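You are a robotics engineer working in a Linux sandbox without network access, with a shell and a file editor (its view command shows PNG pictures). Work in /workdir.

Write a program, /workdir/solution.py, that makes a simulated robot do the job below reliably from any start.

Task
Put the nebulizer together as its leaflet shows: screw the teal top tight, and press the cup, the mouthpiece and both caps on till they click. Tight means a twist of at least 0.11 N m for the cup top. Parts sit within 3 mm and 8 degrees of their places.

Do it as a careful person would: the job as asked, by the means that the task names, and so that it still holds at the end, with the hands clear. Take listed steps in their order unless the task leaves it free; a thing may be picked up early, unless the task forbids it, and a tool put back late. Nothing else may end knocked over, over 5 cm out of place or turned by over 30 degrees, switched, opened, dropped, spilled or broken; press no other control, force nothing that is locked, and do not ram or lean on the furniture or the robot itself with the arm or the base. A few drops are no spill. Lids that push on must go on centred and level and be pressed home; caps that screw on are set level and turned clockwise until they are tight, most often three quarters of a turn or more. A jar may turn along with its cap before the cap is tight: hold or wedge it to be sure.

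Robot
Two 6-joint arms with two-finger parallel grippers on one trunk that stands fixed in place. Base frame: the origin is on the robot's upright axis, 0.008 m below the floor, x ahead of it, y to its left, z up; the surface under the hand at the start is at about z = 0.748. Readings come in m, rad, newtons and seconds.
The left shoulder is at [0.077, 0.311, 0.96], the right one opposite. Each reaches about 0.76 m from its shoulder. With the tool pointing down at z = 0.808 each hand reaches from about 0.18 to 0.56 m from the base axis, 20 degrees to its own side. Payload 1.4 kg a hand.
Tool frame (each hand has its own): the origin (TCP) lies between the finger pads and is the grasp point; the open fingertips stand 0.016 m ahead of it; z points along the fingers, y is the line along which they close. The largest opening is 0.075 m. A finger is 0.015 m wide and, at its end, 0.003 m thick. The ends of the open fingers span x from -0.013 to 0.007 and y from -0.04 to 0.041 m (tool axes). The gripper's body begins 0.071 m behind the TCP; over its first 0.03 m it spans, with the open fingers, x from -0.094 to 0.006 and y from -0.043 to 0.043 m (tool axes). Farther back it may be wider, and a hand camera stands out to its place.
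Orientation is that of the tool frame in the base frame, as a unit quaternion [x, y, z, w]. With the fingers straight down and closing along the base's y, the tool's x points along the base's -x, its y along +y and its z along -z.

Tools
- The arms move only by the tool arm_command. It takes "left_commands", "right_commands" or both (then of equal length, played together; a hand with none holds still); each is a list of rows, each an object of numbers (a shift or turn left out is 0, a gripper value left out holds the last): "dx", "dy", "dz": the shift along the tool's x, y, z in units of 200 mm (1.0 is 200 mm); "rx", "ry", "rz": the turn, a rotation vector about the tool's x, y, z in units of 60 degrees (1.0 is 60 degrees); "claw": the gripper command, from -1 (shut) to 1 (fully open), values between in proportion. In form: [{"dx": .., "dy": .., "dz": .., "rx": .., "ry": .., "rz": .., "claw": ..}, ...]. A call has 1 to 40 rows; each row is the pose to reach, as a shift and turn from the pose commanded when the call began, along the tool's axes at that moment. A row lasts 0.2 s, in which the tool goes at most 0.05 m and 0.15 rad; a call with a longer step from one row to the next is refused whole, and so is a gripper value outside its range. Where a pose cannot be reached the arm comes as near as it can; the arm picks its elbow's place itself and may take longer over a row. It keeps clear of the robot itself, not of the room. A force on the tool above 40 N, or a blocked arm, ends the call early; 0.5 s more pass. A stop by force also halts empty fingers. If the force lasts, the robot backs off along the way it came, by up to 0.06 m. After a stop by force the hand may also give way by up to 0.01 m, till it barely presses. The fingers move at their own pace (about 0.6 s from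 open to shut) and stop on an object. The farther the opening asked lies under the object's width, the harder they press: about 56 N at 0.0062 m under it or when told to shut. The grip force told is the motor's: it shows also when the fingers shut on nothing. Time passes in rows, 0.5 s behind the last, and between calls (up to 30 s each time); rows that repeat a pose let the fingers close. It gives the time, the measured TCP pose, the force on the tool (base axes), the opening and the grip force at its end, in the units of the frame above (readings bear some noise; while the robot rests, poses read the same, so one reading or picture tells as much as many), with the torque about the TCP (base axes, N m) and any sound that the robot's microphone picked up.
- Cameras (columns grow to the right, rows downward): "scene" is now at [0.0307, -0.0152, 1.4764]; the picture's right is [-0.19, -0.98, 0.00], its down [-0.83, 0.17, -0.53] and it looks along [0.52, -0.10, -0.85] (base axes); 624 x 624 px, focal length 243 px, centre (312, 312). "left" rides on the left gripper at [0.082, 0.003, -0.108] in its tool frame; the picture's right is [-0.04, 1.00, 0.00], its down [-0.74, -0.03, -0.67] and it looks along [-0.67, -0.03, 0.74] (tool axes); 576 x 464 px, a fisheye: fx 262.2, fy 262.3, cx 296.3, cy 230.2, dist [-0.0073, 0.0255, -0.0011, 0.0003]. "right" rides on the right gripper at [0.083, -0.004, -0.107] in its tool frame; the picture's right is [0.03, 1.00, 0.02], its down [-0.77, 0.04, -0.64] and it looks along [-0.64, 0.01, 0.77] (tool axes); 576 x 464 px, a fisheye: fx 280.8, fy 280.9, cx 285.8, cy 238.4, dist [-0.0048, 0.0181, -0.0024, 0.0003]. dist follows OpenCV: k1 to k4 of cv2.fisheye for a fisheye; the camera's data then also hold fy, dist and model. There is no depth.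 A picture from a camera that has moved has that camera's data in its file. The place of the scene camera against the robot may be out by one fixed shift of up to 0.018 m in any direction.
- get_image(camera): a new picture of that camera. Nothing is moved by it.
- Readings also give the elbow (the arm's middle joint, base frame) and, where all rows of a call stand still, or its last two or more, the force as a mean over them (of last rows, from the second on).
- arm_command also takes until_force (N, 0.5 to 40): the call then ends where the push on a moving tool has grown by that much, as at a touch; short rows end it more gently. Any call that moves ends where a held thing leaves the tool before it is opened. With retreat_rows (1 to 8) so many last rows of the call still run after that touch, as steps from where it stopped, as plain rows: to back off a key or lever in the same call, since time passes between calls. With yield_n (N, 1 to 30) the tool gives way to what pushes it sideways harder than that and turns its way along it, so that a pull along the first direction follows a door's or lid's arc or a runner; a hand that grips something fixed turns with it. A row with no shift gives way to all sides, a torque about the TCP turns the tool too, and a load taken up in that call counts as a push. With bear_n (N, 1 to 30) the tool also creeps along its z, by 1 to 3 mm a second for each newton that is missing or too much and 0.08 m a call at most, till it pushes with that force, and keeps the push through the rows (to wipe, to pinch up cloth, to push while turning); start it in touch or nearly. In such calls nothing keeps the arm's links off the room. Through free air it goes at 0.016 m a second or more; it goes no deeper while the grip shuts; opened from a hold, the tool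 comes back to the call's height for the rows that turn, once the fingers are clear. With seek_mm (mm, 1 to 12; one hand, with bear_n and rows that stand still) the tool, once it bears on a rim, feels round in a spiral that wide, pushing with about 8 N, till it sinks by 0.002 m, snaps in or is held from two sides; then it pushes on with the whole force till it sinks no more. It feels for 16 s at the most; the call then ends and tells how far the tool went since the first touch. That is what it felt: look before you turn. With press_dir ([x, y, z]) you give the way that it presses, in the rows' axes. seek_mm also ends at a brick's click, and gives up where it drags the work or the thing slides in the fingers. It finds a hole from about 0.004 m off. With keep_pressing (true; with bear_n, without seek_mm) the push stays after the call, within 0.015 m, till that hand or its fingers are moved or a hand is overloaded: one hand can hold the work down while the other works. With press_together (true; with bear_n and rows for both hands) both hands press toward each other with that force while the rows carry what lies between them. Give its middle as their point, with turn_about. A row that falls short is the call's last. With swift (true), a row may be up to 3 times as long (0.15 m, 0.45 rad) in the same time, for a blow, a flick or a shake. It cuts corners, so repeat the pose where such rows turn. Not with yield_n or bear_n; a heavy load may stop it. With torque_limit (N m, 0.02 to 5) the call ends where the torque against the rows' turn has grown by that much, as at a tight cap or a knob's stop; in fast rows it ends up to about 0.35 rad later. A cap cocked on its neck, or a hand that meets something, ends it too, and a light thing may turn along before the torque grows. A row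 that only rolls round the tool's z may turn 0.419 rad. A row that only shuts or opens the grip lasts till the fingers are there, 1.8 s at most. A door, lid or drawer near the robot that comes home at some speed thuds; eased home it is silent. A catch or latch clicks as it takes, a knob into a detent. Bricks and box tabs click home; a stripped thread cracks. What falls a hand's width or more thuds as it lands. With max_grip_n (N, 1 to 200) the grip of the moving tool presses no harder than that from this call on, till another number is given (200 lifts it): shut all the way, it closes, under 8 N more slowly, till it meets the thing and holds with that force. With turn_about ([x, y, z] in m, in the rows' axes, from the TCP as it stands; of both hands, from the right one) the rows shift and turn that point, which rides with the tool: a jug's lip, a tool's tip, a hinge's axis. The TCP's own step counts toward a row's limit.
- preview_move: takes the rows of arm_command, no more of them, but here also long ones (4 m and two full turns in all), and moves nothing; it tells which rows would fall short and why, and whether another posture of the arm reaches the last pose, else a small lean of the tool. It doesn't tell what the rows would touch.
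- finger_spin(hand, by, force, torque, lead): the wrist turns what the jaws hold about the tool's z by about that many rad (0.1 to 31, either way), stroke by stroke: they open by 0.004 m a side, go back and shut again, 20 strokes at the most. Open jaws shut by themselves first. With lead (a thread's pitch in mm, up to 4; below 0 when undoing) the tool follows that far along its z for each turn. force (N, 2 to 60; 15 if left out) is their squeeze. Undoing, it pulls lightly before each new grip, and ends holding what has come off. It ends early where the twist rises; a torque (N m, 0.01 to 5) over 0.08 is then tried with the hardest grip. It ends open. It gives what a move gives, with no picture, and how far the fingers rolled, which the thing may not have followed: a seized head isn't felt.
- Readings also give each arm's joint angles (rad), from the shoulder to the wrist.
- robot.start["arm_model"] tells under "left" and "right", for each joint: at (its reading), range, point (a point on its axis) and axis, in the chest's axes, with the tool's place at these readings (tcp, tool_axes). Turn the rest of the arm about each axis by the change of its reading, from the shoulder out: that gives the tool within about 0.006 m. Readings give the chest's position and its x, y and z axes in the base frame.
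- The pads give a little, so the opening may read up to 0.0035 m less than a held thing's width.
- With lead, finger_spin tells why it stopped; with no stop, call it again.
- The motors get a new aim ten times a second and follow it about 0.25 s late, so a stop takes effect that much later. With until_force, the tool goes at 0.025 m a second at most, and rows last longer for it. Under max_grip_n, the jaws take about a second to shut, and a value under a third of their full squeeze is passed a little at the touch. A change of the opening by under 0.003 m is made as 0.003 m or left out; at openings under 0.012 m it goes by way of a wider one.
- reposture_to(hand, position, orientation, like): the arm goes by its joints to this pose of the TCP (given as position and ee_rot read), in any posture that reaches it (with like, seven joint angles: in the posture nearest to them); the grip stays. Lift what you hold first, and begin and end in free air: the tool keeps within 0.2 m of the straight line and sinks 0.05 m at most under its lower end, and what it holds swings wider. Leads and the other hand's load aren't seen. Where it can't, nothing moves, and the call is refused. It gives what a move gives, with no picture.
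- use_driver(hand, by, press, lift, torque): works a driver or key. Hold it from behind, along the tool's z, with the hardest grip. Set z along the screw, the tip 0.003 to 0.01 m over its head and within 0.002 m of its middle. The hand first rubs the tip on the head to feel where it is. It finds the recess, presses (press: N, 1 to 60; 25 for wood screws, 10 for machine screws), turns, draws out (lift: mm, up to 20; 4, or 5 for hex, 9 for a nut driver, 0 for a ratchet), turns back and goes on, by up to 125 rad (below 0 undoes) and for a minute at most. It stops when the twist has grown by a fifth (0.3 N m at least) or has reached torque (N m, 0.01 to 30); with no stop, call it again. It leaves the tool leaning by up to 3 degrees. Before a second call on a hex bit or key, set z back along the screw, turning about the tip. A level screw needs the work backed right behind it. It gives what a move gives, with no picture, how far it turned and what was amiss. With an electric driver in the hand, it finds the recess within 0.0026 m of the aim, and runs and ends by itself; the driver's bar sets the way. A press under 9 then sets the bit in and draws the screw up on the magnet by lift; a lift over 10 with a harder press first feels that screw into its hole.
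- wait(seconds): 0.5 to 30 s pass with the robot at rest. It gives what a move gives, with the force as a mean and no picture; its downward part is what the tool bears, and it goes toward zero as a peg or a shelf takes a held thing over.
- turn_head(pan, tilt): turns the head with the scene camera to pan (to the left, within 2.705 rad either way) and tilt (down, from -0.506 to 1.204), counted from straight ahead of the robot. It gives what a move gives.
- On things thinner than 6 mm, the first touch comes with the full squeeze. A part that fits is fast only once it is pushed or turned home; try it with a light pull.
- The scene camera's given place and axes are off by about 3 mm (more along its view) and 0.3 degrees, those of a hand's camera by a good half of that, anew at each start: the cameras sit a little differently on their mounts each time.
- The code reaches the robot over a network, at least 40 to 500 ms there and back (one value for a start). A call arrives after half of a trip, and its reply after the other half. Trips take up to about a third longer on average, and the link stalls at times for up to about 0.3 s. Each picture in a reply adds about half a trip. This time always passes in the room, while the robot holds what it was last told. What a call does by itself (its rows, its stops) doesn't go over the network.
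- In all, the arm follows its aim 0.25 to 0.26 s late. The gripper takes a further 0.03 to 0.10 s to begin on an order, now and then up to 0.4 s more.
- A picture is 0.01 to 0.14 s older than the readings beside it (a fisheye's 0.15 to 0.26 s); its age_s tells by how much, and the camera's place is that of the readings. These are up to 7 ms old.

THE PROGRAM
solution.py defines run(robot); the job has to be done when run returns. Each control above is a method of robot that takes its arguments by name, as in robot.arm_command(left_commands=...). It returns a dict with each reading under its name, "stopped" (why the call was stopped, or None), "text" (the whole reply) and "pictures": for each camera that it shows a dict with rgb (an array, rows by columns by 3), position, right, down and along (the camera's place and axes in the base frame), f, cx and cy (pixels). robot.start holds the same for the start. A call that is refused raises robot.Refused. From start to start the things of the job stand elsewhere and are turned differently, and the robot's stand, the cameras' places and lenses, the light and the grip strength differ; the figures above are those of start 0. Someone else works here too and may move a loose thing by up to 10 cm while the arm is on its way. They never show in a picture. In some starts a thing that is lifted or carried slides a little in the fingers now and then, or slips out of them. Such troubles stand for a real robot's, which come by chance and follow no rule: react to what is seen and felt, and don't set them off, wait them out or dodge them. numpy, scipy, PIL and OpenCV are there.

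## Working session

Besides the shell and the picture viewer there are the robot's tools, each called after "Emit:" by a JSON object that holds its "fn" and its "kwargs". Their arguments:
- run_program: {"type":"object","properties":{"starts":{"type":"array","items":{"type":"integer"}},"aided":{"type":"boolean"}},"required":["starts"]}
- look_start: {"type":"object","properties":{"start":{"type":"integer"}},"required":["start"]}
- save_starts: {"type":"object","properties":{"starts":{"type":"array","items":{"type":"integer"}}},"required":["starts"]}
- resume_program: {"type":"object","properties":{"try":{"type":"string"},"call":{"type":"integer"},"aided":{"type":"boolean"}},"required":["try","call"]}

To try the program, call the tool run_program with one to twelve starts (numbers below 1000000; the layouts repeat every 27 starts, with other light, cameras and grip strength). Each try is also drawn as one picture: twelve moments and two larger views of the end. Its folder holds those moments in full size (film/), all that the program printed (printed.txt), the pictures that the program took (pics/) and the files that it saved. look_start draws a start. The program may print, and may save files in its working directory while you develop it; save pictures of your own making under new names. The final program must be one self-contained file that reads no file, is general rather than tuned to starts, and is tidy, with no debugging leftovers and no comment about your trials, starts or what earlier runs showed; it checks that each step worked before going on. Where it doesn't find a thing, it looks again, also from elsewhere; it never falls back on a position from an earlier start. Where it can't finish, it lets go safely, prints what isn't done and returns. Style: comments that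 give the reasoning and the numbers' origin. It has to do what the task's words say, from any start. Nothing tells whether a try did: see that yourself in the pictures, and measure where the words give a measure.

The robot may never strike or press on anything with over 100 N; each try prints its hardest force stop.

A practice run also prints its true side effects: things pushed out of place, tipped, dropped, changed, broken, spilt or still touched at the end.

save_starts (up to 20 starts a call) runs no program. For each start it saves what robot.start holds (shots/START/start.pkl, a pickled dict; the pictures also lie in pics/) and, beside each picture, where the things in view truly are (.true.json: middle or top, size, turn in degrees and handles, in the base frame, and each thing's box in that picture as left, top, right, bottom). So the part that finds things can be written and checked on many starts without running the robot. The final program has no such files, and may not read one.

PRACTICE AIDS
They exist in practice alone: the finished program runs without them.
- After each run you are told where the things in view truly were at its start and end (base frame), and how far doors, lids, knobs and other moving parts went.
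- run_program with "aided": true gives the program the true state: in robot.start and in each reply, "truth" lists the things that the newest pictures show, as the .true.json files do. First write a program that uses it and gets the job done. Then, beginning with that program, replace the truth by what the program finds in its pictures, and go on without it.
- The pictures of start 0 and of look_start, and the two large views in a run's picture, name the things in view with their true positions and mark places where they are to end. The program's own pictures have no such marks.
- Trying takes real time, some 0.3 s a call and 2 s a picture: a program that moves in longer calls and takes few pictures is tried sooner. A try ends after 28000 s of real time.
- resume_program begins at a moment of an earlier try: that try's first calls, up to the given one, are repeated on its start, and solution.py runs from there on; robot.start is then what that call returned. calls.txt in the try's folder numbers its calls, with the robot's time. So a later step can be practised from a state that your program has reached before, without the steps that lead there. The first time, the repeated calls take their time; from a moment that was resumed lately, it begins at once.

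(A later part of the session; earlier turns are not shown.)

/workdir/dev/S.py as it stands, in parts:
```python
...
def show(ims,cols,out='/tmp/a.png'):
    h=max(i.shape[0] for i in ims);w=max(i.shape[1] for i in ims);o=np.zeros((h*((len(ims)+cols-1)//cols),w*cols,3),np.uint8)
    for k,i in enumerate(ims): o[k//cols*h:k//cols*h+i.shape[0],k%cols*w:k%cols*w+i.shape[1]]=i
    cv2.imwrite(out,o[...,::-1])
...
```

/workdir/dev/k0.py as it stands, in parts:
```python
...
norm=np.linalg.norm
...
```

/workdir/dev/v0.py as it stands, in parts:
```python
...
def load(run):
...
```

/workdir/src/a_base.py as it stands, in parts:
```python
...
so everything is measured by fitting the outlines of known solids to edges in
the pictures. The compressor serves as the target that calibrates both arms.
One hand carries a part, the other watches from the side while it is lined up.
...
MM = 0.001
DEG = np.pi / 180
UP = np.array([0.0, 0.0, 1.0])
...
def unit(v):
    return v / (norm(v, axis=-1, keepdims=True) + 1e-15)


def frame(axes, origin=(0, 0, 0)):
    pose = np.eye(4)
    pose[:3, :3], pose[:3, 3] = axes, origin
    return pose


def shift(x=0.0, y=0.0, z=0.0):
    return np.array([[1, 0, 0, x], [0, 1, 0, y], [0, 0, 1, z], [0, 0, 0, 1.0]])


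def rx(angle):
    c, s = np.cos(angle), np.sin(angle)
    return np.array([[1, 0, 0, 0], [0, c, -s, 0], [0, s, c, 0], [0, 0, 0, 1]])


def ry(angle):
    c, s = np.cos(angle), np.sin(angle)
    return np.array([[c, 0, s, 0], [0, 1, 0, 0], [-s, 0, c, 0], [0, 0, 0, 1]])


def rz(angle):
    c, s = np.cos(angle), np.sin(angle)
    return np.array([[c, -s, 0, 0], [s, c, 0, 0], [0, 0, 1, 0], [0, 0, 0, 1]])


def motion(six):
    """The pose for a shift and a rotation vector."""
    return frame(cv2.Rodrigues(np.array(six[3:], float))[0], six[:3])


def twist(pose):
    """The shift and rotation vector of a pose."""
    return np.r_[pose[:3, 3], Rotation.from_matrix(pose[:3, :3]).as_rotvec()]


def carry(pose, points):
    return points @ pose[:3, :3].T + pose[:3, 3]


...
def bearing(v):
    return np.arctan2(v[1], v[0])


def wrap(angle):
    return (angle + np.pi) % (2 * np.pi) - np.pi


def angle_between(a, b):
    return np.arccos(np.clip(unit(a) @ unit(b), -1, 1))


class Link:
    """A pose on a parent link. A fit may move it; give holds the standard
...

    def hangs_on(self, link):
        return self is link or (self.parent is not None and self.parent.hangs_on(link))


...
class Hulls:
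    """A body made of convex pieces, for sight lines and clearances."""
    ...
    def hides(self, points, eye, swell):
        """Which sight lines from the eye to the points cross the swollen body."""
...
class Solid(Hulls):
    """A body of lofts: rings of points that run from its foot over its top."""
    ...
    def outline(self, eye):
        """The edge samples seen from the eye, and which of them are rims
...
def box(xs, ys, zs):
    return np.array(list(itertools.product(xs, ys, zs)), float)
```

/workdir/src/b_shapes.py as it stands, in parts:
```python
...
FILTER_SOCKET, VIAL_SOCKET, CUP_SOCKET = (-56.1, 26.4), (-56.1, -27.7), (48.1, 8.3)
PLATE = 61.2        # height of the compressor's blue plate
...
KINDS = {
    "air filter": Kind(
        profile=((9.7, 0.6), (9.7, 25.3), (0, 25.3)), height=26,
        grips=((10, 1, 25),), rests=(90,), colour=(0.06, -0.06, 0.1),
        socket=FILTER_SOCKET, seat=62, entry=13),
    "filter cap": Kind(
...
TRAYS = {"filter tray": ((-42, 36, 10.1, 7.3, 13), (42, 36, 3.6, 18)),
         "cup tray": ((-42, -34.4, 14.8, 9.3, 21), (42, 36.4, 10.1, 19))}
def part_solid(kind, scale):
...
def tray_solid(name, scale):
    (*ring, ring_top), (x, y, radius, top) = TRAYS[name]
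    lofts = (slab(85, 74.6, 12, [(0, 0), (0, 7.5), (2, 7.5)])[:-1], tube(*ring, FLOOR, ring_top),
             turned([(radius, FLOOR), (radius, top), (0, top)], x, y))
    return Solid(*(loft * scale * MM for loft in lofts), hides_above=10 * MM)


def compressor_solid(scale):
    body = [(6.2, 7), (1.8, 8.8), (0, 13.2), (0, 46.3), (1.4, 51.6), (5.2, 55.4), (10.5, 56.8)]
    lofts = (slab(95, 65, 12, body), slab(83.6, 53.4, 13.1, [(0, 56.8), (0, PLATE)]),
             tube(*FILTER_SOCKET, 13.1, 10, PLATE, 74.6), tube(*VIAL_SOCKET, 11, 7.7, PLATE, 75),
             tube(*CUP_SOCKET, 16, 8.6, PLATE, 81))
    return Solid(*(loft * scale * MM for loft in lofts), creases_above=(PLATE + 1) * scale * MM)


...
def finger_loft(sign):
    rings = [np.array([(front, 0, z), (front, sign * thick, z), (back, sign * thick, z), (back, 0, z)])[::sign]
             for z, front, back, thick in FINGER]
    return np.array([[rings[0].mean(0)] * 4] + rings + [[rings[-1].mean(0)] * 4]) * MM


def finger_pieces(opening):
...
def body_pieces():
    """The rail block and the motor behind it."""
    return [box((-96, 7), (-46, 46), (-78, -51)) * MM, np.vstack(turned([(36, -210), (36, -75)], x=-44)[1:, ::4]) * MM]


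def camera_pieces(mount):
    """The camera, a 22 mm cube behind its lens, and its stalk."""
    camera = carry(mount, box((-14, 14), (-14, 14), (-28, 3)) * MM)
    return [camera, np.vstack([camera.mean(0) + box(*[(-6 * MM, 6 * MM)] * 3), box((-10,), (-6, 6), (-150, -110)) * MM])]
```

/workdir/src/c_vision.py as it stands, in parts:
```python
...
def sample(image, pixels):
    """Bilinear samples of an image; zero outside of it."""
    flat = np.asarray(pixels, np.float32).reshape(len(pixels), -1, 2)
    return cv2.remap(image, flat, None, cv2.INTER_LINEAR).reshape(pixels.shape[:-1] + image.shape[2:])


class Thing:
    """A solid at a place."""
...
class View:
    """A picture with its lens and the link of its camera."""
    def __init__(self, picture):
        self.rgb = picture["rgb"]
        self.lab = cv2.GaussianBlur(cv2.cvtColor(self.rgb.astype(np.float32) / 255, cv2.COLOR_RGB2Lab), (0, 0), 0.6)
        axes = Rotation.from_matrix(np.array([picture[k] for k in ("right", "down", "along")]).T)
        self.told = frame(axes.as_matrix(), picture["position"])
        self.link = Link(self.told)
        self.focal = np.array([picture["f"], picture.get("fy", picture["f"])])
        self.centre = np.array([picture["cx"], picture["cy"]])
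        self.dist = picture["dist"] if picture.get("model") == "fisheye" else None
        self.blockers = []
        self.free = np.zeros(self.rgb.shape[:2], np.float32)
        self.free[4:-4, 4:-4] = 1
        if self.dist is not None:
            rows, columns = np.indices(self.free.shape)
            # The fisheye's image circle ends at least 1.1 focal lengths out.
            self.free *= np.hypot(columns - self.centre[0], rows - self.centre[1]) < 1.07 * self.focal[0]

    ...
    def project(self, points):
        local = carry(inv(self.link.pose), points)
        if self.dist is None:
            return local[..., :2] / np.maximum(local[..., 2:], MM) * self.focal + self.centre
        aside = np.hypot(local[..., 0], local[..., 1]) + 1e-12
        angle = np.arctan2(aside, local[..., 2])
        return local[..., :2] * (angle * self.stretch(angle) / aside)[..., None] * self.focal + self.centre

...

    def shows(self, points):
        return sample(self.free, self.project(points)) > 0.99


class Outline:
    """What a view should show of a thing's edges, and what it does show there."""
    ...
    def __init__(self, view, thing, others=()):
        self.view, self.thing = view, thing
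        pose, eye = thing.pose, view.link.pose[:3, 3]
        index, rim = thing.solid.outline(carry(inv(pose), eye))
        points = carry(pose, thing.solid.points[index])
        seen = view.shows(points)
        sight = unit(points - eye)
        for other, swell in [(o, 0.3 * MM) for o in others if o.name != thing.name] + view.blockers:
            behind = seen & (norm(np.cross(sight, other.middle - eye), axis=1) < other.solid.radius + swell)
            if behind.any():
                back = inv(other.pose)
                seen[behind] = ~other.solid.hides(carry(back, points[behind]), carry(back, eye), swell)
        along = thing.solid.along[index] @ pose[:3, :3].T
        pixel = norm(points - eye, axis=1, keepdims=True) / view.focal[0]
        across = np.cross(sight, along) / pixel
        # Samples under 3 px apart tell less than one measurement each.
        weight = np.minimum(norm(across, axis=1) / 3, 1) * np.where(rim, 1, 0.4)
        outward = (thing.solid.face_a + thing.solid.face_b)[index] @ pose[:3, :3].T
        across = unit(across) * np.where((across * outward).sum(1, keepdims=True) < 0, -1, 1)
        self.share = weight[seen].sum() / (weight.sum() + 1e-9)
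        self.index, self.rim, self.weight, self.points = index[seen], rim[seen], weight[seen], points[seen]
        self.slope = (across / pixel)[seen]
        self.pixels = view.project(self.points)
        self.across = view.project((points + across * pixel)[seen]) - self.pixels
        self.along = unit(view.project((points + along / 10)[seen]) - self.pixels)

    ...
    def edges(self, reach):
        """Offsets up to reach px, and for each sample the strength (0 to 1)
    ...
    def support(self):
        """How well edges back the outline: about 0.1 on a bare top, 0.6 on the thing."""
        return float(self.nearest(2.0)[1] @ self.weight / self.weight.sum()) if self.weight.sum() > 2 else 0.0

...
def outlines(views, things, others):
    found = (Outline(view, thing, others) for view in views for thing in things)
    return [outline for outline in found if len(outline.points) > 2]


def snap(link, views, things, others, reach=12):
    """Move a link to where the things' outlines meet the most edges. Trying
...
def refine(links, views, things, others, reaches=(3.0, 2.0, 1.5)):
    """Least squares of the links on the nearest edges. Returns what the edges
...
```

View /tmp/m.png

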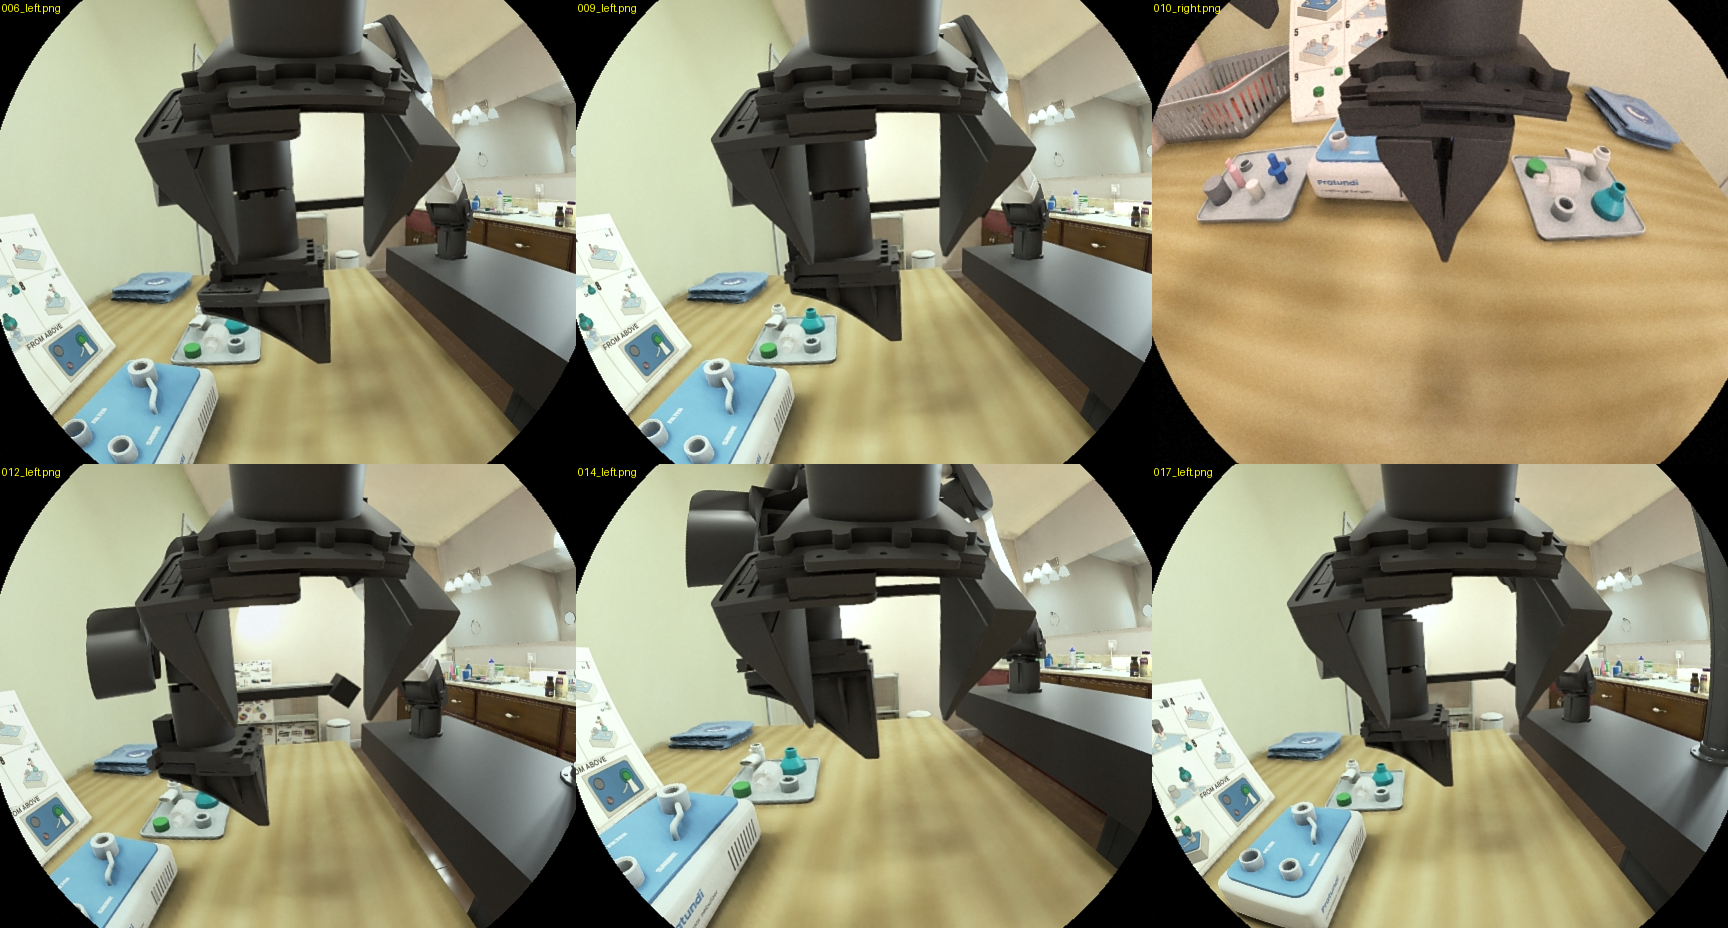

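```bash
cd /workdir/src; python - <<'E'
s=open('b_shapes.py').read()
s=s.replace("(-150, -110))","(-128, -110))")
open('b_shapes.py','w').write(s)
s=open('c_vision.py').read()
s=s.replace('''    def shows(self, points):
        return sample(self.free, self.project(points)) > 0.99
''','''    def shows(self, points, others=()):
        """Which points are in the picture and behind neither a hand nor one of the others."""
        seen = sample(self.free, self.project(points)) > 0.99
        eye = self.link.pose[:3, 3]
        sight = unit(points - eye)
        for other, swell in [(other, 0.3 * MM) for other in others] + self.blockers:
            back = inv(other.pose)
            to_middle = other.middle - eye
            near = seen & (to_middle @ to_middle - (sight @ to_middle) ** 2 < (other.solid.radius + swell) ** 2)
            if near.any():
                seen[near] = ~other.solid.hides(carry(back, points[near]), carry(back, eye), swell)
        return seen

    def tints(self, pixels):
        """Log red/green, blue/green and brightness, against this camera's grey."""
        red, green, blue = np.moveaxis(np.log(sample(self.smooth, pixels) + 10) - self.grey, -1, 0)
        return np.stack([red - green, blue - green, (red + green + blue) / 3], -1)
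''')
a=s.index("        seen = view.shows(points)\n");b=s.index("        along = thing.solid.along")
s=s[:a]+"        seen = view.shows(points, [other for other in others if other.name != thing.name])\n        sight = unit(points - eye)\n"+s[b:]
s=s.replace("        self.blockers = []\n","        self.smooth = cv2.GaussianBlur(self.rgb.astype(np.float32), (0, 0), 1.0)\n        self.grey = np.log([200.0] * 3)\n        self.blockers = []\n")
s=s.replace('''    flat = np.asarray(pixels, np.float32).reshape(len(pixels), -1, 2)
    return cv2.remap(image, flat, None, cv2.INTER_LINEAR).reshape(pixels.shape[:-1] + image.shape[2:])''','''    count = pixels.size // 2
    rows = np.zeros((count // 256 + 1, 256, 2), np.float32)
    rows.reshape(-1, 2)[:count] = pixels.reshape(-1, 2)
    values = cv2.remap(image, rows, None, cv2.INTER_LINEAR).reshape(rows.size // 2, -1)
    return values[:count].reshape(pixels.shape[:-1] + image.shape[2:])''')
s+='''

def grid(centre, span, step):
    """A square of places: rows run along x, columns along y."""
    line = np.arange(-int(span / step), int(span / step) + 1) * step
    return np.stack(np.meshgrid(centre[0] + line, centre[1] + line, indexing="ij"), -1)


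def at_height(places, height):
    return np.concatenate([places, np.full(places.shape[:-1] + (1,), height)], -1)


class EdgeMap:
    """A view laid onto a level plane, as the strength of edges in 12 directions.
    There, every edge of a solid moves in proportion to the solid."""

    HIDDEN = 0.2    # what an unseen edge counts: more than clutter, less than a match

    def __init__(self, view, centre, span, level, step, others):
        self.eye, self.level, self.step = view.link.pose[:3, 3], level, step
        points = at_height(grid(centre, span, step), level)
        self.corner, self.size = points[0, 0, :2], len(points)
        coarse = points[::4, ::4]
        seen = view.shows(coarse.reshape(-1, 3), others).reshape(coarse.shape[:2]).astype(np.float32)
        seen = cv2.resize(seen, points.shape[:2]) > 0.99
        image = cv2.GaussianBlur(sample(view.lab, view.project(points)), (0, 0), 1.0)
        dx, dy = (cv2.Sobel(image, -1, *way, scale=1 / 8) for way in ((0, 1), (1, 0)))
        xx, xy, yy = (cv2.GaussianBlur((a * b).sum(2), (0, 0), 0.8) for a, b in ((dx, dx), (dx, dy), (dy, dy)))
        double = np.arange(12, dtype=np.float32)[:, None, None] * np.float32(np.pi / 6)
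        agreement = ((yy - xx) * np.cos(double) - 2 * xy * np.sin(double)) / (xx + yy + 1.0)
        self.field = np.where(seen, np.maximum(agreement, -0.3), np.float32(self.HIDDEN)).ravel()

    def score(self, solid, rest, places):
        """How well the solid's outline meets edges at each of some close places."""
        middle = np.r_[places.mean(0), 0]
        index, rim = solid.outline(carry(inv(rest), self.eye - middle))
        rays = carry(rest, solid.points[index]) + middle - self.eye
        along = solid.along[index] @ rest[:3, :3].T
        length = np.cumsum(norm(np.cross(unit(rays), along), axis=1) * np.where(rim, 1, 0.4))
        chosen = np.searchsorted(length, (np.arange(48) + 0.5) / 48 * length[-1])
        rays, along = rays[chosen], along[chosen]
        along = along - rays * along[:, 2:] / rays[:, 2:]
        cell = np.round(bearing(along.T) * 12 / np.pi).astype(int) % 12
        spread = (self.level - self.eye[2]) / rays[:, 2] / self.step
        for axis in (0, 1):
            at = ((places[:, axis, None] - middle[axis] + rays[:, axis]) * spread
                  + (self.eye[axis] - self.corner[axis]) / self.step + 0.5)
            cell = cell * self.size + np.clip(at, 0, self.size - 1).astype(int)
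        return self.field[cell].mean(1)


def likeness(tints, colour):
    """0 to 1. Shade and glare change brightness and saturation much, hue little."""
    hue = np.array(colour[:2])
    miss = tints[..., :2] - hue
    paler = miss @ unit(hue)
    strong = norm(hue)
    return np.exp(-0.5 * ((paler / (0.07 + 0.35 * strong)) ** 2
                          + np.maximum((miss ** 2).sum(-1) - paler ** 2, 0) / (0.07 + 0.12 * strong) ** 2
                          + ((tints[..., 2] - colour[2]) / 0.35) ** 2))


def search(solid, colour, rests, views, centre, span, step, others, keep=6):
    """The likeliest poses of a solid: one of the rests, shifted to near the centre."""
    level = np.mean([carry(rest, solid.middle)[2] for rest in rests])
    places = grid(centre, span, step).reshape(-1, 2)
    points = at_height(places, level)
    seen = np.array([view.shows(points, others) for view in views])
    alike = np.array([likeness(view.tints(view.project(points)), colour) > 0.03 for view in views])
    places = places[2 * (seen & alike).sum(0) >= np.maximum(seen.sum(0), 1)]
    if not len(places):
        return []
    low, high = places.min(0), places.max(0)
    maps = [EdgeMap(view, (low + high) / 2, (high - low).max() / 2 + solid.radius + 0.06, level, step / 2, others)
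            for view in views]
    tile = np.unique((places - low) // (30 * step), axis=0, return_inverse=True)[1].ravel()
    found = []
    for close in (places[tile == k] for k in range(tile.max() + 1)):
        for rest in rests:
            score = sum(edges.score(solid, rest, close) for edges in maps)
            for _ in range(2):
                best = close[score.argmax()]
                found.append((score.max(), shift(*best) @ rest))
                score[norm(close - best, axis=1) < 6 * step] = -9
    poses = []
    for _, pose in sorted(found, key=lambda pair: -pair[0]):
        if all(norm(carry(pose - other, solid.skin[::20]), axis=1).max() > 5 * step for other in poses):
            poses.append(pose)
            if len(poses) == keep:
                break
    return poses
'''
open('c_vision.py','w').write(s)
E
cat > d_arm.py <<'E'


# ------------------------------------------------------------------ the arms

class Arm:
    """One arm's geometry, its readings, and its rows of commands."""

    # From the robot's arm model, reduced to a planar arm with a two-axis wrist.
    UPPER, FORE, KINK, WRIST = 0.264, np.hypot(0.06, 0.245), np.arctan2(0.06, 0.245), 0.074
    TOOL = shift(0.044, 0, 0.1664)
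    LOWEST = np.array([-2.58, -1.53, 0.42, -1.53, 0.04, -2.05])
    HIGHEST = np.array([3.01, 2.05, 3.05, 1.53, 3.10, 2.05])
    USUAL = np.array([0.3, 0.7, 1.3, 0.7, 1.57, 0])
    # Joint stiffness in N m/rad, from pressing on the table.
    STIFFNESS = np.array([80, 80, 80, 12, 12, 12])
    # Why the tool is not where it is read, as standard deviations: each joint's
    # offset, sag and gain, then the poses of the arm's base and of the hand.
    ERRORS = np.r_[0.015, 0.02, 0.02, 0.04, 0.03, 0.04, [0.03] * 3, [0.1] * 3, [0.006] * 6,
                   [0.003] * 3, [0.005] * 3, [0.002] * 3, [0.004] * 3]

    def __init__(self, robot, side):
        self.robot, self.side = robot, side
        self.mirror = 1 if side == "right" else -1
        self.base = shift(0.06, -0.3 * self.mirror, 0.96)
        self.errors = np.zeros(len(self.ERRORS))
        self.note(robot.start)
        self.sent = self.read
        self.mount = inv(self.read) @ View(robot.start["pictures"][side]).told
        self.grey = np.log([200.0] * 3)
        self.shapes = {}

    def note(self, reply):
        axes = Rotation.from_quat(reply[self.side + "_ee_rot"]).as_matrix()
        self.read = frame(axes, reply[self.side + "_position"])
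        self.opening = reply[self.side + "_gripper_width"]
        self.force = np.array(reply.get(self.side + "_mean force", reply[self.side + "_contact_force"]))

    def forward(self, q):
        lean = np.array([q[1], q[1] + q[2] - self.KINK, q[1] + q[2] + q[3]])
        lengths = [self.UPPER, self.FORE, self.WRIST]
        return (self.base @ rz(self.mirror * q[0]) @ shift(0.02 + np.sin(lean) @ lengths, 0, np.cos(lean) @ lengths)
                @ ry(lean[2]) @ rx(self.mirror * (q[4] - np.pi / 2)) @ rz(self.mirror * q[5]) @ self.TOOL)

    def inverse(self, pose):
        """The joint angles for a pose; a stretched elbow where it is too far."""
        wrist = carry(pose, -self.TOOL[:3, 3]) - self.base[:3, 3]
        swing = bearing(wrist)
        rest = rz(-swing) @ pose
        lean = np.arctan2(rest[0, 2], rest[2, 2]) % (2 * np.pi)
        rest = ry(-lean) @ rest
        out = np.hypot(wrist[0], wrist[1]) - 0.02 - self.WRIST * np.sin(lean)
        up = wrist[2] - self.WRIST * np.cos(lean)
        cosine = (out ** 2 + up ** 2 - self.UPPER ** 2 - self.FORE ** 2) / (2 * self.UPPER * self.FORE)
        elbow = np.arccos(min(1, max(-1, cosine)))
        shoulder = np.arctan2(out, up) - np.arctan2(self.FORE * np.sin(elbow), self.UPPER + self.FORE * np.cos(elbow))
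        return np.array([self.mirror * swing, shoulder, elbow + self.KINK, lean - shoulder - elbow - self.KINK,
                         np.pi / 2 + self.mirror * np.arctan2(-rest[1, 2], rest[2, 2]),
                         self.mirror * np.arctan2(-rest[0, 1], rest[0, 0])])

    def jacobian(self, q, point):
        """How a point of the tool moves with each joint."""
        here = carry(self.forward(q), point)
        return np.array([carry(self.forward(q + 1e-5 * step), point) - here for step in np.eye(6)]).T / 1e-5

    def true(self, read, errors=None):
        """Where the tool is when it is read at this pose."""
        offset, sag, gain, base, hand = (self.errors if errors is None else errors).reshape(5, 6)
        q = self.inverse(read)
        lever = self.jacobian(q, np.array([-0.04, 0, -0.13]))[2]
        bent = self.forward(q + offset + sag * lever + gain * (q - self.USUAL))
        return self.base @ motion(base) @ inv(self.base) @ bent @ motion(hand) @ inv(self.forward(q)) @ read

    def reading_for(self, pose):
        read = pose
        for _ in range(3):
            read = pose @ inv(self.true(read)) @ read
        return read

    @property
    def pose(self):
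        return self.true(self.read)

    def ease(self, pose):
        """How far the joints stay from their ends at a true pose; below 0 it is out of reach."""
        q = self.inverse(pose) - self.errors[:6]
        return min((q - self.LOWEST).min(), (self.HIGHEST - q).min())

    def shape(self, opening):
        key = round(opening / MM)
        if key not in self.shapes:
            self.shapes[key] = Hulls(finger_pieces(key * MM) + body_pieces() + camera_pieces(self.mount))
        return self.shapes[key]
E
cat > e_bench.py <<'E'


# -------------------------------------------------------- what is on the table

STEADY = (1.0, 1.0, 1.0, 0.15, 0.15, 0.15)      # what calibration leaves of a tool's error
PLATE_BLUE, TRAY_GREY = (-0.4, 0.25, -0.2), (0, 0, -0.1)


class Bench:
    """The arms' calibration and the places of all things, kept up by pictures.

    A Kalman filter holds both arms' errors, then the compressor's x, y, z and
    turn, and the scale of the set."""

    def __init__(self, robot):
        self.robot = robot
        self.arms = [Arm(robot, "left"), Arm(robot, "right")]
        # The task gives the table's height to about a centimetre.
        self.state = np.r_[np.zeros(2 * len(Arm.ERRORS)), 0, 0, 0.745, 0, 1]
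        self.spread = np.diag(np.r_[Arm.ERRORS, Arm.ERRORS, 1, 1, 0.01, 1, 0.05] ** 2)
        self.scale, self.solids, self.things = 0.0, {}, {}
        self.compressor = self.things["compressor"] = Thing("compressor", None, Link(np.eye(4)))
        self.adopt()

    @property
    def table(self):
        return self.state[-3]

    def other(self, arm):
        return self.arms[arm is self.arms[0]]

    def all_but(self, *names):
        return [thing for thing in self.things.values() if thing.name not in names]

    def adopt(self):
        """Hand the filter's state on to the arms and the things."""
        for arm, errors in zip(self.arms, self.state[:-5].reshape(2, -1)):
            arm.errors = errors
        self.compressor.link.prior = shift(*self.state[-5:-2]) @ rz(self.state[-2])
        if abs(self.state[-1] - self.scale) > 0.001:
            self.scale = self.state[-1]
            self.solids = {"compressor": compressor_solid(self.scale)}
            self.solids.update({name: tray_solid(name, self.scale) for name in TRAYS})
            self.solids.update({name: part_solid(kind, self.scale) for name, kind in KINDS.items()})
            for thing in self.things.values():
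                thing.solid = self.solids[thing.name]

    def loosen(self, metres):
        """Allow for the compressor having slid by about that much."""
        for k, sigma in ((-5, metres), (-4, metres), (-2, metres / 0.1)):
            self.spread[k, k] += sigma ** 2

    def picture(self, arm):
        """A new view of a hand's camera, placed by the calibration."""
        view = View(self.robot.get_image(camera=arm.side)["pictures"][arm.side])
        view.arm, view.read, view.grey = arm, arm.read, arm.grey
        view.tool = Link(arm.pose, give=STEADY)
        view.link = Link(arm.mount, view.tool)
        other = self.other(arm)
        view.blockers = [(Thing(arm.side, arm.shape(arm.opening), view.tool), 1.0 * MM),
                         (Thing(other.side, other.shape(other.opening), Link(other.pose)), 2.0 * MM)]
        return view

    def check_mount(self, arm):
        """The camera sits some millimetres off its told place: measure it on the fingers."""
        view = self.picture(arm)
        fingers = [Thing(sign, Solid(finger_loft(sign), creases_above=1), Link(shift(y=sign * arm.opening / 2), view.tool))
                   for sign in (1, -1)]
        view.link = Link(arm.mount, view.tool, (1.5, 1.5, 2.5, 0.15, 0.15, 0.15))
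        view.blockers = [(Thing("rail", Hulls([box((-96, 8), (-70, 70), (-80, -46)) * MM]), view.tool), 0)]
        snap(view.link, [view], fingers, fingers, 20)
        refine([view.link], [view], fingers, fingers)
        if min(line.support() for line in outlines([view], fingers, fingers)) > 0.5:
            arm.mount = view.link.local

    def mismatch(self, view, state, seen):
        """The tool by the filter's state against the tool as seen on the compressor."""
        seen = frame(seen[:3, :3], seen[:3, 3] * state[-1])
        tool = shift(*state[-5:-2]) @ rz(state[-2]) @ seen @ inv(view.arm.mount)
        return twist(inv(tool) @ view.arm.true(view.read, state[:-5].reshape(2, -1)[self.arms.index(view.arm)]))

    def linearise(self, view, state, seen):
        miss = self.mismatch(view, state, seen)
        return miss, np.array([self.mismatch(view, state + 1e-6 * step, seen) - miss
                               for step in np.eye(len(state))]).T / 1e-6

    def camera_on_compressor(self, view):
        seen = inv(self.compressor.pose) @ view.link.pose
        return frame(seen[:3, :3], seen[:3, 3] / self.scale)

    def register(self, view):
        """Calibrate on the compressor in this view. True if that worked, False
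        if it is not where it should be, None if too little of it can show."""
        target, others, tool = [self.compressor], self.all_but(), view.tool
        if Outline(view, self.compressor, others).share < 0.3:
            return None
        steady = tool.give
        slope = self.linearise(view, self.state, self.camera_on_compressor(view))[1]
        doubt = np.sqrt(np.diag(slope @ self.spread @ slope.T) + 2 * steady ** 2)
        pixels = view.focal[0] * (norm(doubt[:3]) / norm(self.compressor.middle - view.link.pose[:3, 3]) + norm(doubt[3:]))
        for share in (1, 0.5, 0.25)[:1 + int(pixels / 15)]:
            tool.give = doubt * share
            snap(tool, [view], target, others, min(60, 4 + 1.5 * pixels * share))
            tool.settle()
        tool.give = 6 * steady
        information = refine([tool], [view], target, others, (4, 3, 2, 1.5))
        tool.settle()
        tool.give = steady
        found = Outline(view, self.compressor, others).support() > 0.5
        if found:
            noise = (36 * inv(information + 0.01 * np.eye(6)) + np.eye(6)) * np.outer(steady, steady)
            seen, state = self.camera_on_compressor(view), self.state
            for _ in range(2):
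                miss, slope = self.linearise(view, state, seen)
                gain = self.spread @ slope.T @ inv(slope @ self.spread @ slope.T + noise)
                state = self.state + gain @ (slope @ (state - self.state) - miss)
            self.state, self.spread = state, self.spread - gain @ slope @ self.spread
            self.adopt()
        tool.prior = view.arm.true(view.read)
        return found

    def spot_compressor(self):
        """Find the compressor from the head, which is good to about 12 mm."""
        view = View(self.robot.get_image(camera="scene")["pictures"]["scene"])
        solid, best = self.solids["compressor"], (0.0, None)
        rests = [shift(z=self.table) @ rz(turn * DEG) for turn in range(0, 360, 6)]
        for pose in search(solid, PLATE_BLUE, rests, [view], (0.52, 0), 0.4, 5 * MM, (), keep=8):
            thing = Thing("compressor", solid, Link(pose, give=(8, 8, 0, 0, 0, 3)))
            # Moving the camera along its line of sight stands in for the unknown scale.
            sight = thing.middle - view.told[:3, 3]
            zoom = Link(shift(*view.told[:3, 3]) @ rz(bearing(sight)) @ ry(angle_between(sight, UP)), give=(0, 0, 50, 0, 0, 0))
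            view.link = Link(inv(zoom.pose) @ view.told, zoom)
            refine([thing.link, zoom], [view], [thing], (), (4, 3, 2, 2))
            plate = at_height(grid((0, 0), 40, 10).reshape(-1, 2) * [1.8, 1], PLATE)
            sockets = np.array([FILTER_SOCKET + (72,), VIAL_SOCKET + (72,), CUP_SOCKET + (75,)])
            blue, ringed = (likeness(view.tints(view.project(carry(thing.pose, points * self.scale * MM))), PLATE_BLUE).mean()
                            for points in (plate, sockets))
            best = max(best, (Outline(view, thing).support() * min(1, 5 * blue) * (1 - 0.3 * ringed / (blue + 1e-6)), thing.pose),
                       key=lambda pair: pair[0])
        if best[0] > 0.3:
            self.state[[-5, -4, -2]] = *best[1][:2, 3], bearing(best[1][:2, 0])
            self.loosen(0.01)
            self.adopt()
        return best[0]
E
python - <<'E'
s=open('a_base.py').read()
s=s.replace('''    def hangs_on(self''','''    def settle(self):
        self.prior, self.moved = self.local, np.zeros(6)

    def hangs_on(self''')
open('a_base.py','w').write(s)
E
cd ../dev; cat > t1.py <<'E'
from S import *
class Fake:
    def __init__(s,log): s.start=log[0]
    def get_image(s,camera): return s.cur
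def survey(run,verbose=True):
    log=pickle.load(open(f'/workdir/runs/{run}/log.pkl','rb'));R=Fake(log);B=Bench(R);T={};V=[];done=set()
    for r in log[::-1]: T.update({t['name']:t for t in r.get('truth',[])})
    def err():
        c=T['nebulizer compressor'];return np.r_[(B.state[-5:-2]-[*c['centre'][:2],c['foot_top_z'][0]])*1e3,wrap(B.state[-2]-c['yaw']*DEG)/DEG,(B.scale-c['size'][0]/.19)*100]
    o=''
    for r in log[1:]:
        T.update({t['name']:t for t in r.get('truth',[])})
        if 'left_position' in r:
            for a in B.arms: a.note(r)
        R.cur=r
        for n in r['pictures']:
            t0=time.time()
            if n=='scene': q=B.spot_compressor();verbose and print(run,'scene',round(q,2),err(),round(time.time()-t0,1));continue
            a=B.arms[n=='right']
            if n not in done: B.check_mount(a);done.add(n)
            v=B.picture(a);P=v.tool.pose;ok=B.register(v);d=twist(inv(P)@v.tool.pose);V.append(v);v.truth=dict(T)
            o+=f" {n[0]}{'?' if ok is None else '+' if ok else '-'}{norm(d[:3])*1e3:.1f}/{norm(d[3:])/DEG:.1f}"
    for v in V: v.tool.prior=v.arm.true(v.read)
    if verbose: print('  ',o,err(),round(time.time()-t0,2))
    return B,V,T
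if __name__=='__main__':
    E=[]
    for s in(0,1,3,4,5,6,7,8,9,10,12,26):
        B,V,T=survey(f'008_start{s}');E+=[a.errors/Arm.ERRORS for a in B.arms]
    print(np.mean(E,0).reshape(5,6),np.std(E,0).reshape(5,6),sep='\n')
E
time python t1.py
```

```text
008_start0 scene 0.59 [-3.47  0.16 -3.    0.87  5.79] 1.5
    l?0.0/0.0 l?0.0/0.0 l?0.0/0.0 l?0.0/0.0 l?0.0/0.0 r?0.0/0.0 r?0.0/0.0 r?0.0/0.0 r?0.0/0.0 r?0.0/0.0 [-3.47  0.16 -3.    0.87  5.79] 0.01
008_start1 scene 0.61 [ 3.85 11.91  0.   -0.44  4.74] 1.4
    l?0.0/0.0 l?0.0/0.0 l?0.0/0.0 l?0.0/0.0 l?0.0/0.0 r?0.0/0.0 r?0.0/0.0 r?0.0/0.0 r?0.0/0.0 r?0.0/0.0 [ 3.85 11.91  0.   -0.44  4.74] 0.01
008_start3 scene 0.72 [-6.95 -2.21 11.    0.02 -3.68] 1.5
    l?0.0/0.0 l?0.0/0.0 l?0.0/0.0 l?0.0/0.0 l?0.0/0.0 r?0.0/0.0 r?0.0/0.0 r?0.0/0.0 r?0.0/0.0 r?0.0/0.0 [-6.95 -2.21 11.    0.02 -3.68] 0.01
008_start4 scene 0.74 [-7.98  4.29 -1.   -0.25  3.68] 1.6
    l?0.0/0.0 l?0.0/0.0 l?0.0/0.0 l?0.0/0.0 l?0.0/0.0 r?0.0/0.0 r?0.0/0.0 r?0.0/0.0 r?0.0/0.0 r?0.0/0.0 [-7.98  4.29 -1.   -0.25  3.68] 0.01
008_start5 scene 0.65 [-28.84   0.25  13.     0.42   3.68] 1.5
    l?0.0/0.0 l?0.0/0.0 l?0.0/0.0 l?0.0/0.0 l?0.0/0.0 r?0.0/0.0 r?0.0/0.0 r?0.0/0.0 r?0.0/0.0 r?0.0/0.0 [-28.84   0.25  13.     0.42   3.68] 0.01
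008_start6 scene 0.5 [-6.07 -1.82  8.   -0.55  4.21] 1.6
    l?0.0/0.0 l?0.0/0.0 l?0.0/0.0 l?0.0/0.0 l?0.0/0.0 r?0.0/0.0 r?0.0/0.0 r?0.0/0.0 r?0.0/0.0 r?0.0/0.0 [-6.07 -1.82  8.   -0.55  4.21] 0.01
008_start7 scene 0.7 [-5.69  0.99 -5.   -0.77  2.11] 1.7
    l?0.0/0.0 l?0.0/0.0 l?0.0/0.0 l?0.0/0.0 l?0.0/0.0 r?0.0/0.0 r?0.0/0.0 r?0.0/0.0 r?0.0/0.0 r?0.0/0.0 [-5.69  0.99 -5.   -0.77  2.11] 0.01
008_start8 scene 0.72 [-7.3   1.15  1.   -0.27 -1.05] 1.3
    l?0.0/0.0 l?0.0/0.0 l?0.0/0.0 l?0.0/0.0 l?0.0/0.0 r?0.0/0.0 r?0.0/0.0 r?0.0/0.0 r?0.0/0.0 r?0.0/0.0 [-7.3   1.15  1.   -0.27 -1.05] 0.01
008_start9 scene 0.72 [-12.26  -4.94  11.     0.1    1.05] 1.5
    l?0.0/0.0 l?0.0/0.0 l?0.0/0.0 l?0.0/0.0 l?0.0/0.0 r?0.0/0.0 r?0.0/0.0 r?0.0/0.0 r?0.0/0.0 r?0.0/0.0 [-12.26  -4.94  11.     0.1    1.05] 0.01
008_start10 scene 0.7 [-13.71  -0.65   8.    -0.47   3.16] 1.7
    l?0.0/0.0 l?0.0/0.0 l?0.0/0.0 l?0.0/0.0 l?0.0/0.0 r?0.0/0.0 r?0.0/0.0 r?0.0/0.0 r?0.0/0.0 r?0.0/0.0 [-13.71  -0.65   8.    -0.47   3.16] 0.01
008_start12 scene 0.64 [-8.8   6.29 13.   -0.64 -7.89] 1.8
    l?0.0/0.0 l?0.0/0.0 l?0.0/0.0 l?0.0/0.0 l?0.0/0.0 r?0.0/0.0 r?0.0/0.0 r?0.0/0.0 r?0.0/0.0 r?0.0/0.0 [-8.8   6.29 13.   -0.64 -7.89] 0.01
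008_start26 scene 0.71 [-1.01 -5.26  1.   -0.52 -2.11] 1.6
    l?0.0/0.0 l?0.0/0.0 l?0.0/0.0 l?0.0/0.0 l?0.0/0.0 r?0.0/0.0 r?0.0/0.0 r?0.0/0.0 r?0.0/0.0 r?0.0/0.0 [-1.01 -5.26  1.   -0.52 -2.11] 0.01
[[0. 0. 0. 0. 0. 0.]
 [0. 0. 0. 0. 0. 0.]
 [0. 0. 0. 0. 0. 0.]
 [0. 0. 0. 0. 0. 0.]
 [0. 0. 0. 0. 0. 0.]]
[[0. 0. 0. 0. 0. 0.]
 [0. 0. 0. 0. 0. 0.]
 [0. 0. 0. 0. 0. 0.]
 [0. 0. 0. 0. 0. 0.]
 [0. 0. 0. 0. 0. 0.]]
real	0m21.475s
user	0m23.575s
sys	0m0.200s
```

```bash
cd /workdir/src; cat > ../dev/ed.py <<'E'
def ed(f,*pairs):
    f='/workdir/src/'+f if not f.startswith('/') else f
    s=open(f).read()
    for a,b in zip(pairs[::2],pairs[1::2]):
        assert s.count(a)==1,(s.count(a),a)
        s=s.replace(a,b)
    open(f,'w').write(s)
def cut(f,a,b,new):
    """replace from marker a up to (not including) marker b (None: end of file)"""
    f='/workdir/src/'+f if not f.startswith('/') else f
    s=open(f).read();assert s.count(a)==1,(s.count(a),a);i=s.index(a);j=len(s) if b is None else s.index(b,i+1)
    open(f,'w').write(s[:i]+new+s[j:])
E
cd ../dev; python - <<'E'
from ed import *
cut('d_arm.py','    def shape(self',None,'''    def shape(self, opening, camera=True):
        key = round(opening / MM), camera
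        if key not in self.shapes:
            self.shapes[key] = Hulls(finger_pieces(key[0] * MM) + body_pieces() + camera * camera_pieces(self.mount))
        return self.shapes[key]
''')
ed('e_bench.py','arm.shape(arm.opening), view.tool','arm.shape(arm.opening, camera=False), view.tool')
E
time python t1.py
```

```text
008_start0 scene 0.59 [-3.47  0.16 -3.    0.87  5.79] 1.4
    l-0.0/0.0 l-0.0/0.0 l+3.4/0.9 l+7.7/1.4 l+1.1/0.4 r+3.5/2.1 r+0.9/0.2 r+2.6/0.2 r+3.2/0.4 r+1.4/0.2 [ 7.3  -0.45 -7.51 -0.08  1.31] 0.16
008_start1 scene 0.61 [ 3.85 11.91  0.   -0.44  4.74] 1.4
    l-0.0/0.0 l+5.4/0.9 l+1.4/0.8 l+5.7/2.1 l+0.9/1.0 r+5.2/4.4 r+1.2/0.3 r+2.6/0.2 r+1.9/0.4 r+1.0/0.2 [-1.73 -6.11 -2.2  -0.54  0.14] 0.14
008_start3 scene 0.72 [-6.95 -2.21 11.    0.02 -3.68] 1.4
    l+7.4/2.0 l+1.7/0.3 l?0.0/0.0 l+2.0/1.8 l+1.8/0.2 r+3.8/4.9 r+0.7/0.1 r+1.9/0.1 r+2.5/0.2 r+1.0/0.1 [ 2.74 -2.31  3.04 -0.43  0.14] 0.14
008_start4 scene 0.74 [-7.98  4.29 -1.   -0.25  3.68] 1.5
    l+6.1/1.5 l+3.1/1.2 l+0.8/1.3 l+0.6/0.4 l+0.6/0.2 r+9.2/4.4 r+0.9/0.3 r+3.3/0.5 r+3.7/0.5 r+2.3/0.3 [ 0.44 -4.64 -2.64 -0.44  0.58] 0.15
008_start5 scene 0.65 [-28.84   0.25  13.     0.42   3.68] 1.4
    l-0.0/0.0 l-0.0/0.0 l-0.0/0.0 l-0.0/0.0 l-0.0/0.0 r-0.0/0.0 r?0.0/0.0 r+13.4/3.3 r+3.1/2.5 r+1.1/0.3 [-10.9   10.19  -0.73   1.19   1.43] 0.14
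008_start6 scene 0.5 [-6.07 -1.82  8.   -0.55  4.21] 1.5
    l-0.0/0.0 l+4.9/0.6 l+0.3/0.6 l+0.7/0.4 l+1.2/0.2 r+4.9/2.8 r+2.0/0.3 r+1.6/0.2 r+1.9/0.1 r+0.4/0.2 [-0.3  -3.07 -0.18 -0.6   0.37] 0.11
008_start7 scene 0.7 [-5.69  0.99 -5.   -0.77  2.11] 1.5
    l+10.0/2.6 l+3.2/0.4 l+4.0/0.4 l+2.6/0.7 l+0.8/0.4 r+3.4/2.6 r+1.1/0.2 r+3.6/0.2 r+1.9/0.2 r+0.3/0.2 [-3.61  5.05 -4.65  0.63  0.65] 0.14
008_start8 scene 0.72 [-7.3   1.15  1.   -0.27 -1.05] 1.2
    l-0.0/0.0 l-0.0/0.0 l+3.7/0.7 l-0.0/0.0 l-0.0/0.0 r+18.2/4.6 r+4.7/0.2 r+6.6/0.8 r+1.1/0.3 r+4.1/0.4 [ 14.67 -21.52   6.46  -1.82  -2.18] 0.13
008_start9 scene 0.72 [-12.26  -4.94  11.     0.1    1.05] 1.3
    l-0.0/0.0 l+3.5/0.2 l+4.5/0.9 l+2.5/1.1 l+0.8/0.1 r+3.4/4.5 r+1.5/0.3 r+1.5/0.1 r+0.7/0.1 r+1.9/0.2 [-2.48 -1.63  0.38 -0.4   0.26] 0.14
008_start10 scene 0.7 [-13.71  -0.65   8.    -0.47   3.16] 1.5
    l-0.0/0.0 l-0.0/0.0 l+7.1/1.2 l+4.2/1.0 l+1.7/0.2 r+2.2/2.6 r+0.1/0.1 r+2.5/0.2 r+2.4/0.3 r+1.3/0.2 [ 2.92 -3.33 -0.65 -0.45  0.3 ] 0.14
008_start12 scene 0.64 [-8.8   6.29 13.   -0.64 -7.89] 1.6
    l-0.0/0.0 l-0.0/0.0 l+3.6/0.7 l+5.1/5.7 l+2.5/0.8 r+14.4/3.8 r+0.7/0.1 r+2.0/0.1 r+5.8/0.7 r+2.6/0.4 [-6.39 -5.71  0.08 -1.19  1.2 ] 0.14
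008_start26 scene 0.71 [-1.01 -5.26  1.   -0.52 -2.11] 1.4
    l+5.5/1.5 l+4.8/2.2 l+5.3/0.5 l+4.0/1.2 l+1.1/1.1 r+5.8/2.2 r+0.2/0.1 r+1.7/0.1 r+1.1/0.2 r+1.6/0.1 [ 2.53  5.07 -0.9   0.65 -0.07] 0.14
[[-0.52 -0.06  0.31 -0.07  0.11  0.01]
 [ 0.   -0.11 -0.19 -0.41 -0.06  0.  ]
 [-0.03  0.19  0.15 -0.32 -0.16 -0.01]
 [-0.    0.    0.08  0.14 -0.31 -0.04]
 [ 0.01  0.09 -0.45 -0.02  0.17  0.02]]
[[0.83 0.24 0.24 0.7  0.63 0.9 ]
 [0.   0.17 0.13 0.31 0.09 0.  ]
 [0.31 0.29 0.18 0.23 0.18 0.29]
 [0.39 0.47 0.14 0.31 0.25 0.33]
 [0.43 0.38 0.26 0.24 0.33 0.09]]
real	0m37.948s
user	0m55.499s
sys	0m0.802s
```

```bash
cd /workdir/dev; python - <<'E'
from ed import *
cut('e_bench.py','    def register(self','    def spot_compressor','''    def fit_on_compressor(self, view, start, give):
        """Shift the view until the compressor fits; returns the support and the tool's pose."""
        tool, target, others = view.tool, [self.compressor], self.all_but()
        steady, tool.prior, tool.give = tool.give, start, give
        snap(tool, [view], target, others, 14)
        tool.settle()
        tool.give = 8 * steady
        information = refine([tool], [view], target, others, (5, 4, 3, 2, 1.5)) / np.outer(tool.give, tool.give)
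        tool.settle()
        tool.give = steady
        return Outline(view, self.compressor, others).support(), tool.pose, information

    def register(self, view):
        """Calibrate on the compressor in this view. True if that worked, False
        if it is not to be found, None if too little of it can show."""
        tool, expected, here = view.tool, view.tool.pose, self.compressor.pose
        if Outline(view, self.compressor, self.all_but()).share < 0.3:
            return None
        fits = [self.fit_on_compressor(view, expected, 2.5 * tool.give)]
        if fits[0][0] < 0.6:
            tool.prior = expected
            rests = [shift(z=self.table) @ rz(self.state[-2] + turn * DEG) for turn in range(-40, 41, 4)]
            for pose in search(self.compressor.solid, PLATE_BLUE, rests, [view], here[:2, 3], 0.14, 4 * MM, (), keep=5):
                if max(fit[0] for fit in fits) < 0.6:
                    fits.append(self.fit_on_compressor(view, here @ inv(pose) @ expected, 6 * tool.give))
        support, tool.prior, information = max(fits, key=lambda fit: fit[0])
        if support > 0.55:
            noise = inv(information + np.eye(6)) + np.diag(tool.give ** 2)
            seen, state = self.camera_on_compressor(view), self.state
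            for turn in range(3):
                miss, slope = self.linearise(view, state, seen)
                # Six standard deviations off: somebody has moved the compressor.
                if turn == 0 and miss @ inv(slope @ self.spread @ slope.T + noise) @ miss > 60:
                    self.loosen(0.05)
                gain = self.spread @ slope.T @ inv(slope @ self.spread @ slope.T + noise)
                state = self.state + gain @ (slope @ (state - self.state) - miss)
            self.state, self.spread = state, self.spread - gain @ slope @ self.spread
            self.adopt()
        tool.prior = view.arm.true(view.read)
        return support > 0.55

''')
E
time python t1.py | grep -v scene
```

```text
    l+5.5/1.4 l+3.0/0.2 l+1.9/0.4 l+2.0/0.7 l+0.3/0.3 r+3.8/2.6 r+0.3/0.1 r+2.8/0.2 r+3.1/0.4 r+1.5/0.2 [ 3.14  1.55 -4.91  0.46  0.58] 0.17
    l+7.3/1.6 l+6.3/2.4 l+5.7/0.5 l+3.5/0.6 l+1.3/1.0 r+5.0/4.0 r+1.4/0.3 r+2.3/0.1 r+1.8/0.3 r+1.0/0.2 [-2.55 -4.61 -2.29 -0.33  0.14] 0.15
    l+8.3/2.3 l+1.2/0.1 l?0.0/0.0 l+2.3/2.1 l+1.6/0.2 r+4.1/4.9 r+0.7/0.1 r+1.8/0.1 r+2.4/0.2 r+1.0/0.1 [ 2.83 -2.64  3.32 -0.47  0.16] 0.16
    l+3.9/0.8 l+3.4/1.7 l+1.3/0.7 l+0.5/0.3 l+0.8/0.2 r+8.5/4.1 r+0.7/0.2 r+3.3/0.5 r+3.7/0.5 r+2.5/0.3 [-0.32 -4.2  -2.62 -0.34  0.43] 0.14
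    l+12.6/2.9 l+0.6/0.2 l+1.2/1.6 l+2.8/1.0 l+1.2/0.2 r+9.4/6.1 r+0.9/0.2 r+1.8/0.3 r+3.1/0.5 r+2.6/0.2 [-2.06 -9.29  1.09 -1.18  0.19] 0.16
    l+5.7/0.5 l+1.7/0.8 l+1.6/0.3 l+1.3/0.5 l+1.0/0.1 r+5.1/2.7 r+2.0/0.2 r+1.7/0.2 r+2.0/0.1 r+0.3/0.2 [-0.03 -2.78 -0.4  -0.63  0.48] 0.12
    l+9.2/2.4 l+3.4/1.3 l+5.9/1.1 l+1.6/0.6 l+0.5/0.5 r+3.3/2.7 r+1.3/0.1 r+3.5/0.2 r+2.3/0.2 r+0.2/0.2 [-3.96  5.72 -4.75  0.74  0.68] 0.12
    l-0.0/0.0 l-0.0/0.0 l+8.0/2.1 l-0.0/0.0 l-0.0/0.0 r+20.2/4.3 r+4.8/0.2 r+5.9/0.9 r+0.9/0.3 r+4.0/0.4 [ 13.74 -20.39   2.58  -1.65  -2.23] 0.15
    l+5.0/1.0 l+3.7/0.8 l+2.2/0.6 l+0.9/0.3 l+0.7/0.1 r+3.8/4.5 r+1.3/0.3 r+1.5/0.1 r+0.7/0.1 r+2.0/0.2 [-3.18 -1.89  0.99 -0.36  0.12] 0.16
    l-0.0/0.0 l+6.8/1.7 l+1.3/0.4 l+3.1/0.5 l+1.9/0.1 r+2.7/2.5 r+0.1/0.1 r+2.5/0.2 r+2.2/0.3 r+1.2/0.2 [ 3.78 -3.83 -1.54 -0.54  0.39] 0.16
    l+6.5/1.6 l+7.1/0.7 l+3.7/2.1 l+0.8/0.4 l+1.6/0.4 r+13.8/3.5 r+1.1/0.2 r+1.7/0.1 r+4.3/0.5 r+2.6/0.4 [-10.91  -1.65   1.06  -0.27   0.4 ] 0.16
    l+2.2/0.5 l+1.2/0.5 l+3.3/0.2 l+1.9/0.3 l+0.9/0.4 r+5.0/2.2 r+0.4/0.2 r+1.9/0.1 r+1.2/0.2 r+1.4/0.2 [ 4.94  2.75 -1.21  0.03  0.24] 0.15
[[-0.47 -0.11  0.35 -0.07  0.19  0.09]
 [ 0.   -0.08 -0.22 -0.37 -0.07  0.  ]
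 [-0.09  0.17  0.15 -0.28 -0.19 -0.07]
 [-0.    0.    0.08  0.04 -0.34 -0.08]
 [ 0.06  0.17 -0.52 -0.02  0.19  0.01]]
[[0.93 0.29 0.21 0.8  0.67 0.89]
 [0.   0.17 0.11 0.21 0.08 0.  ]
 [0.31 0.26 0.2  0.16 0.13 0.26]
 [0.51 0.46 0.13 0.36 0.21 0.34]
 [0.42 0.26 0.2  0.24 0.32 0.09]]
real	0m38.508s
user	0m54.643s
sys	0m0.412s
```

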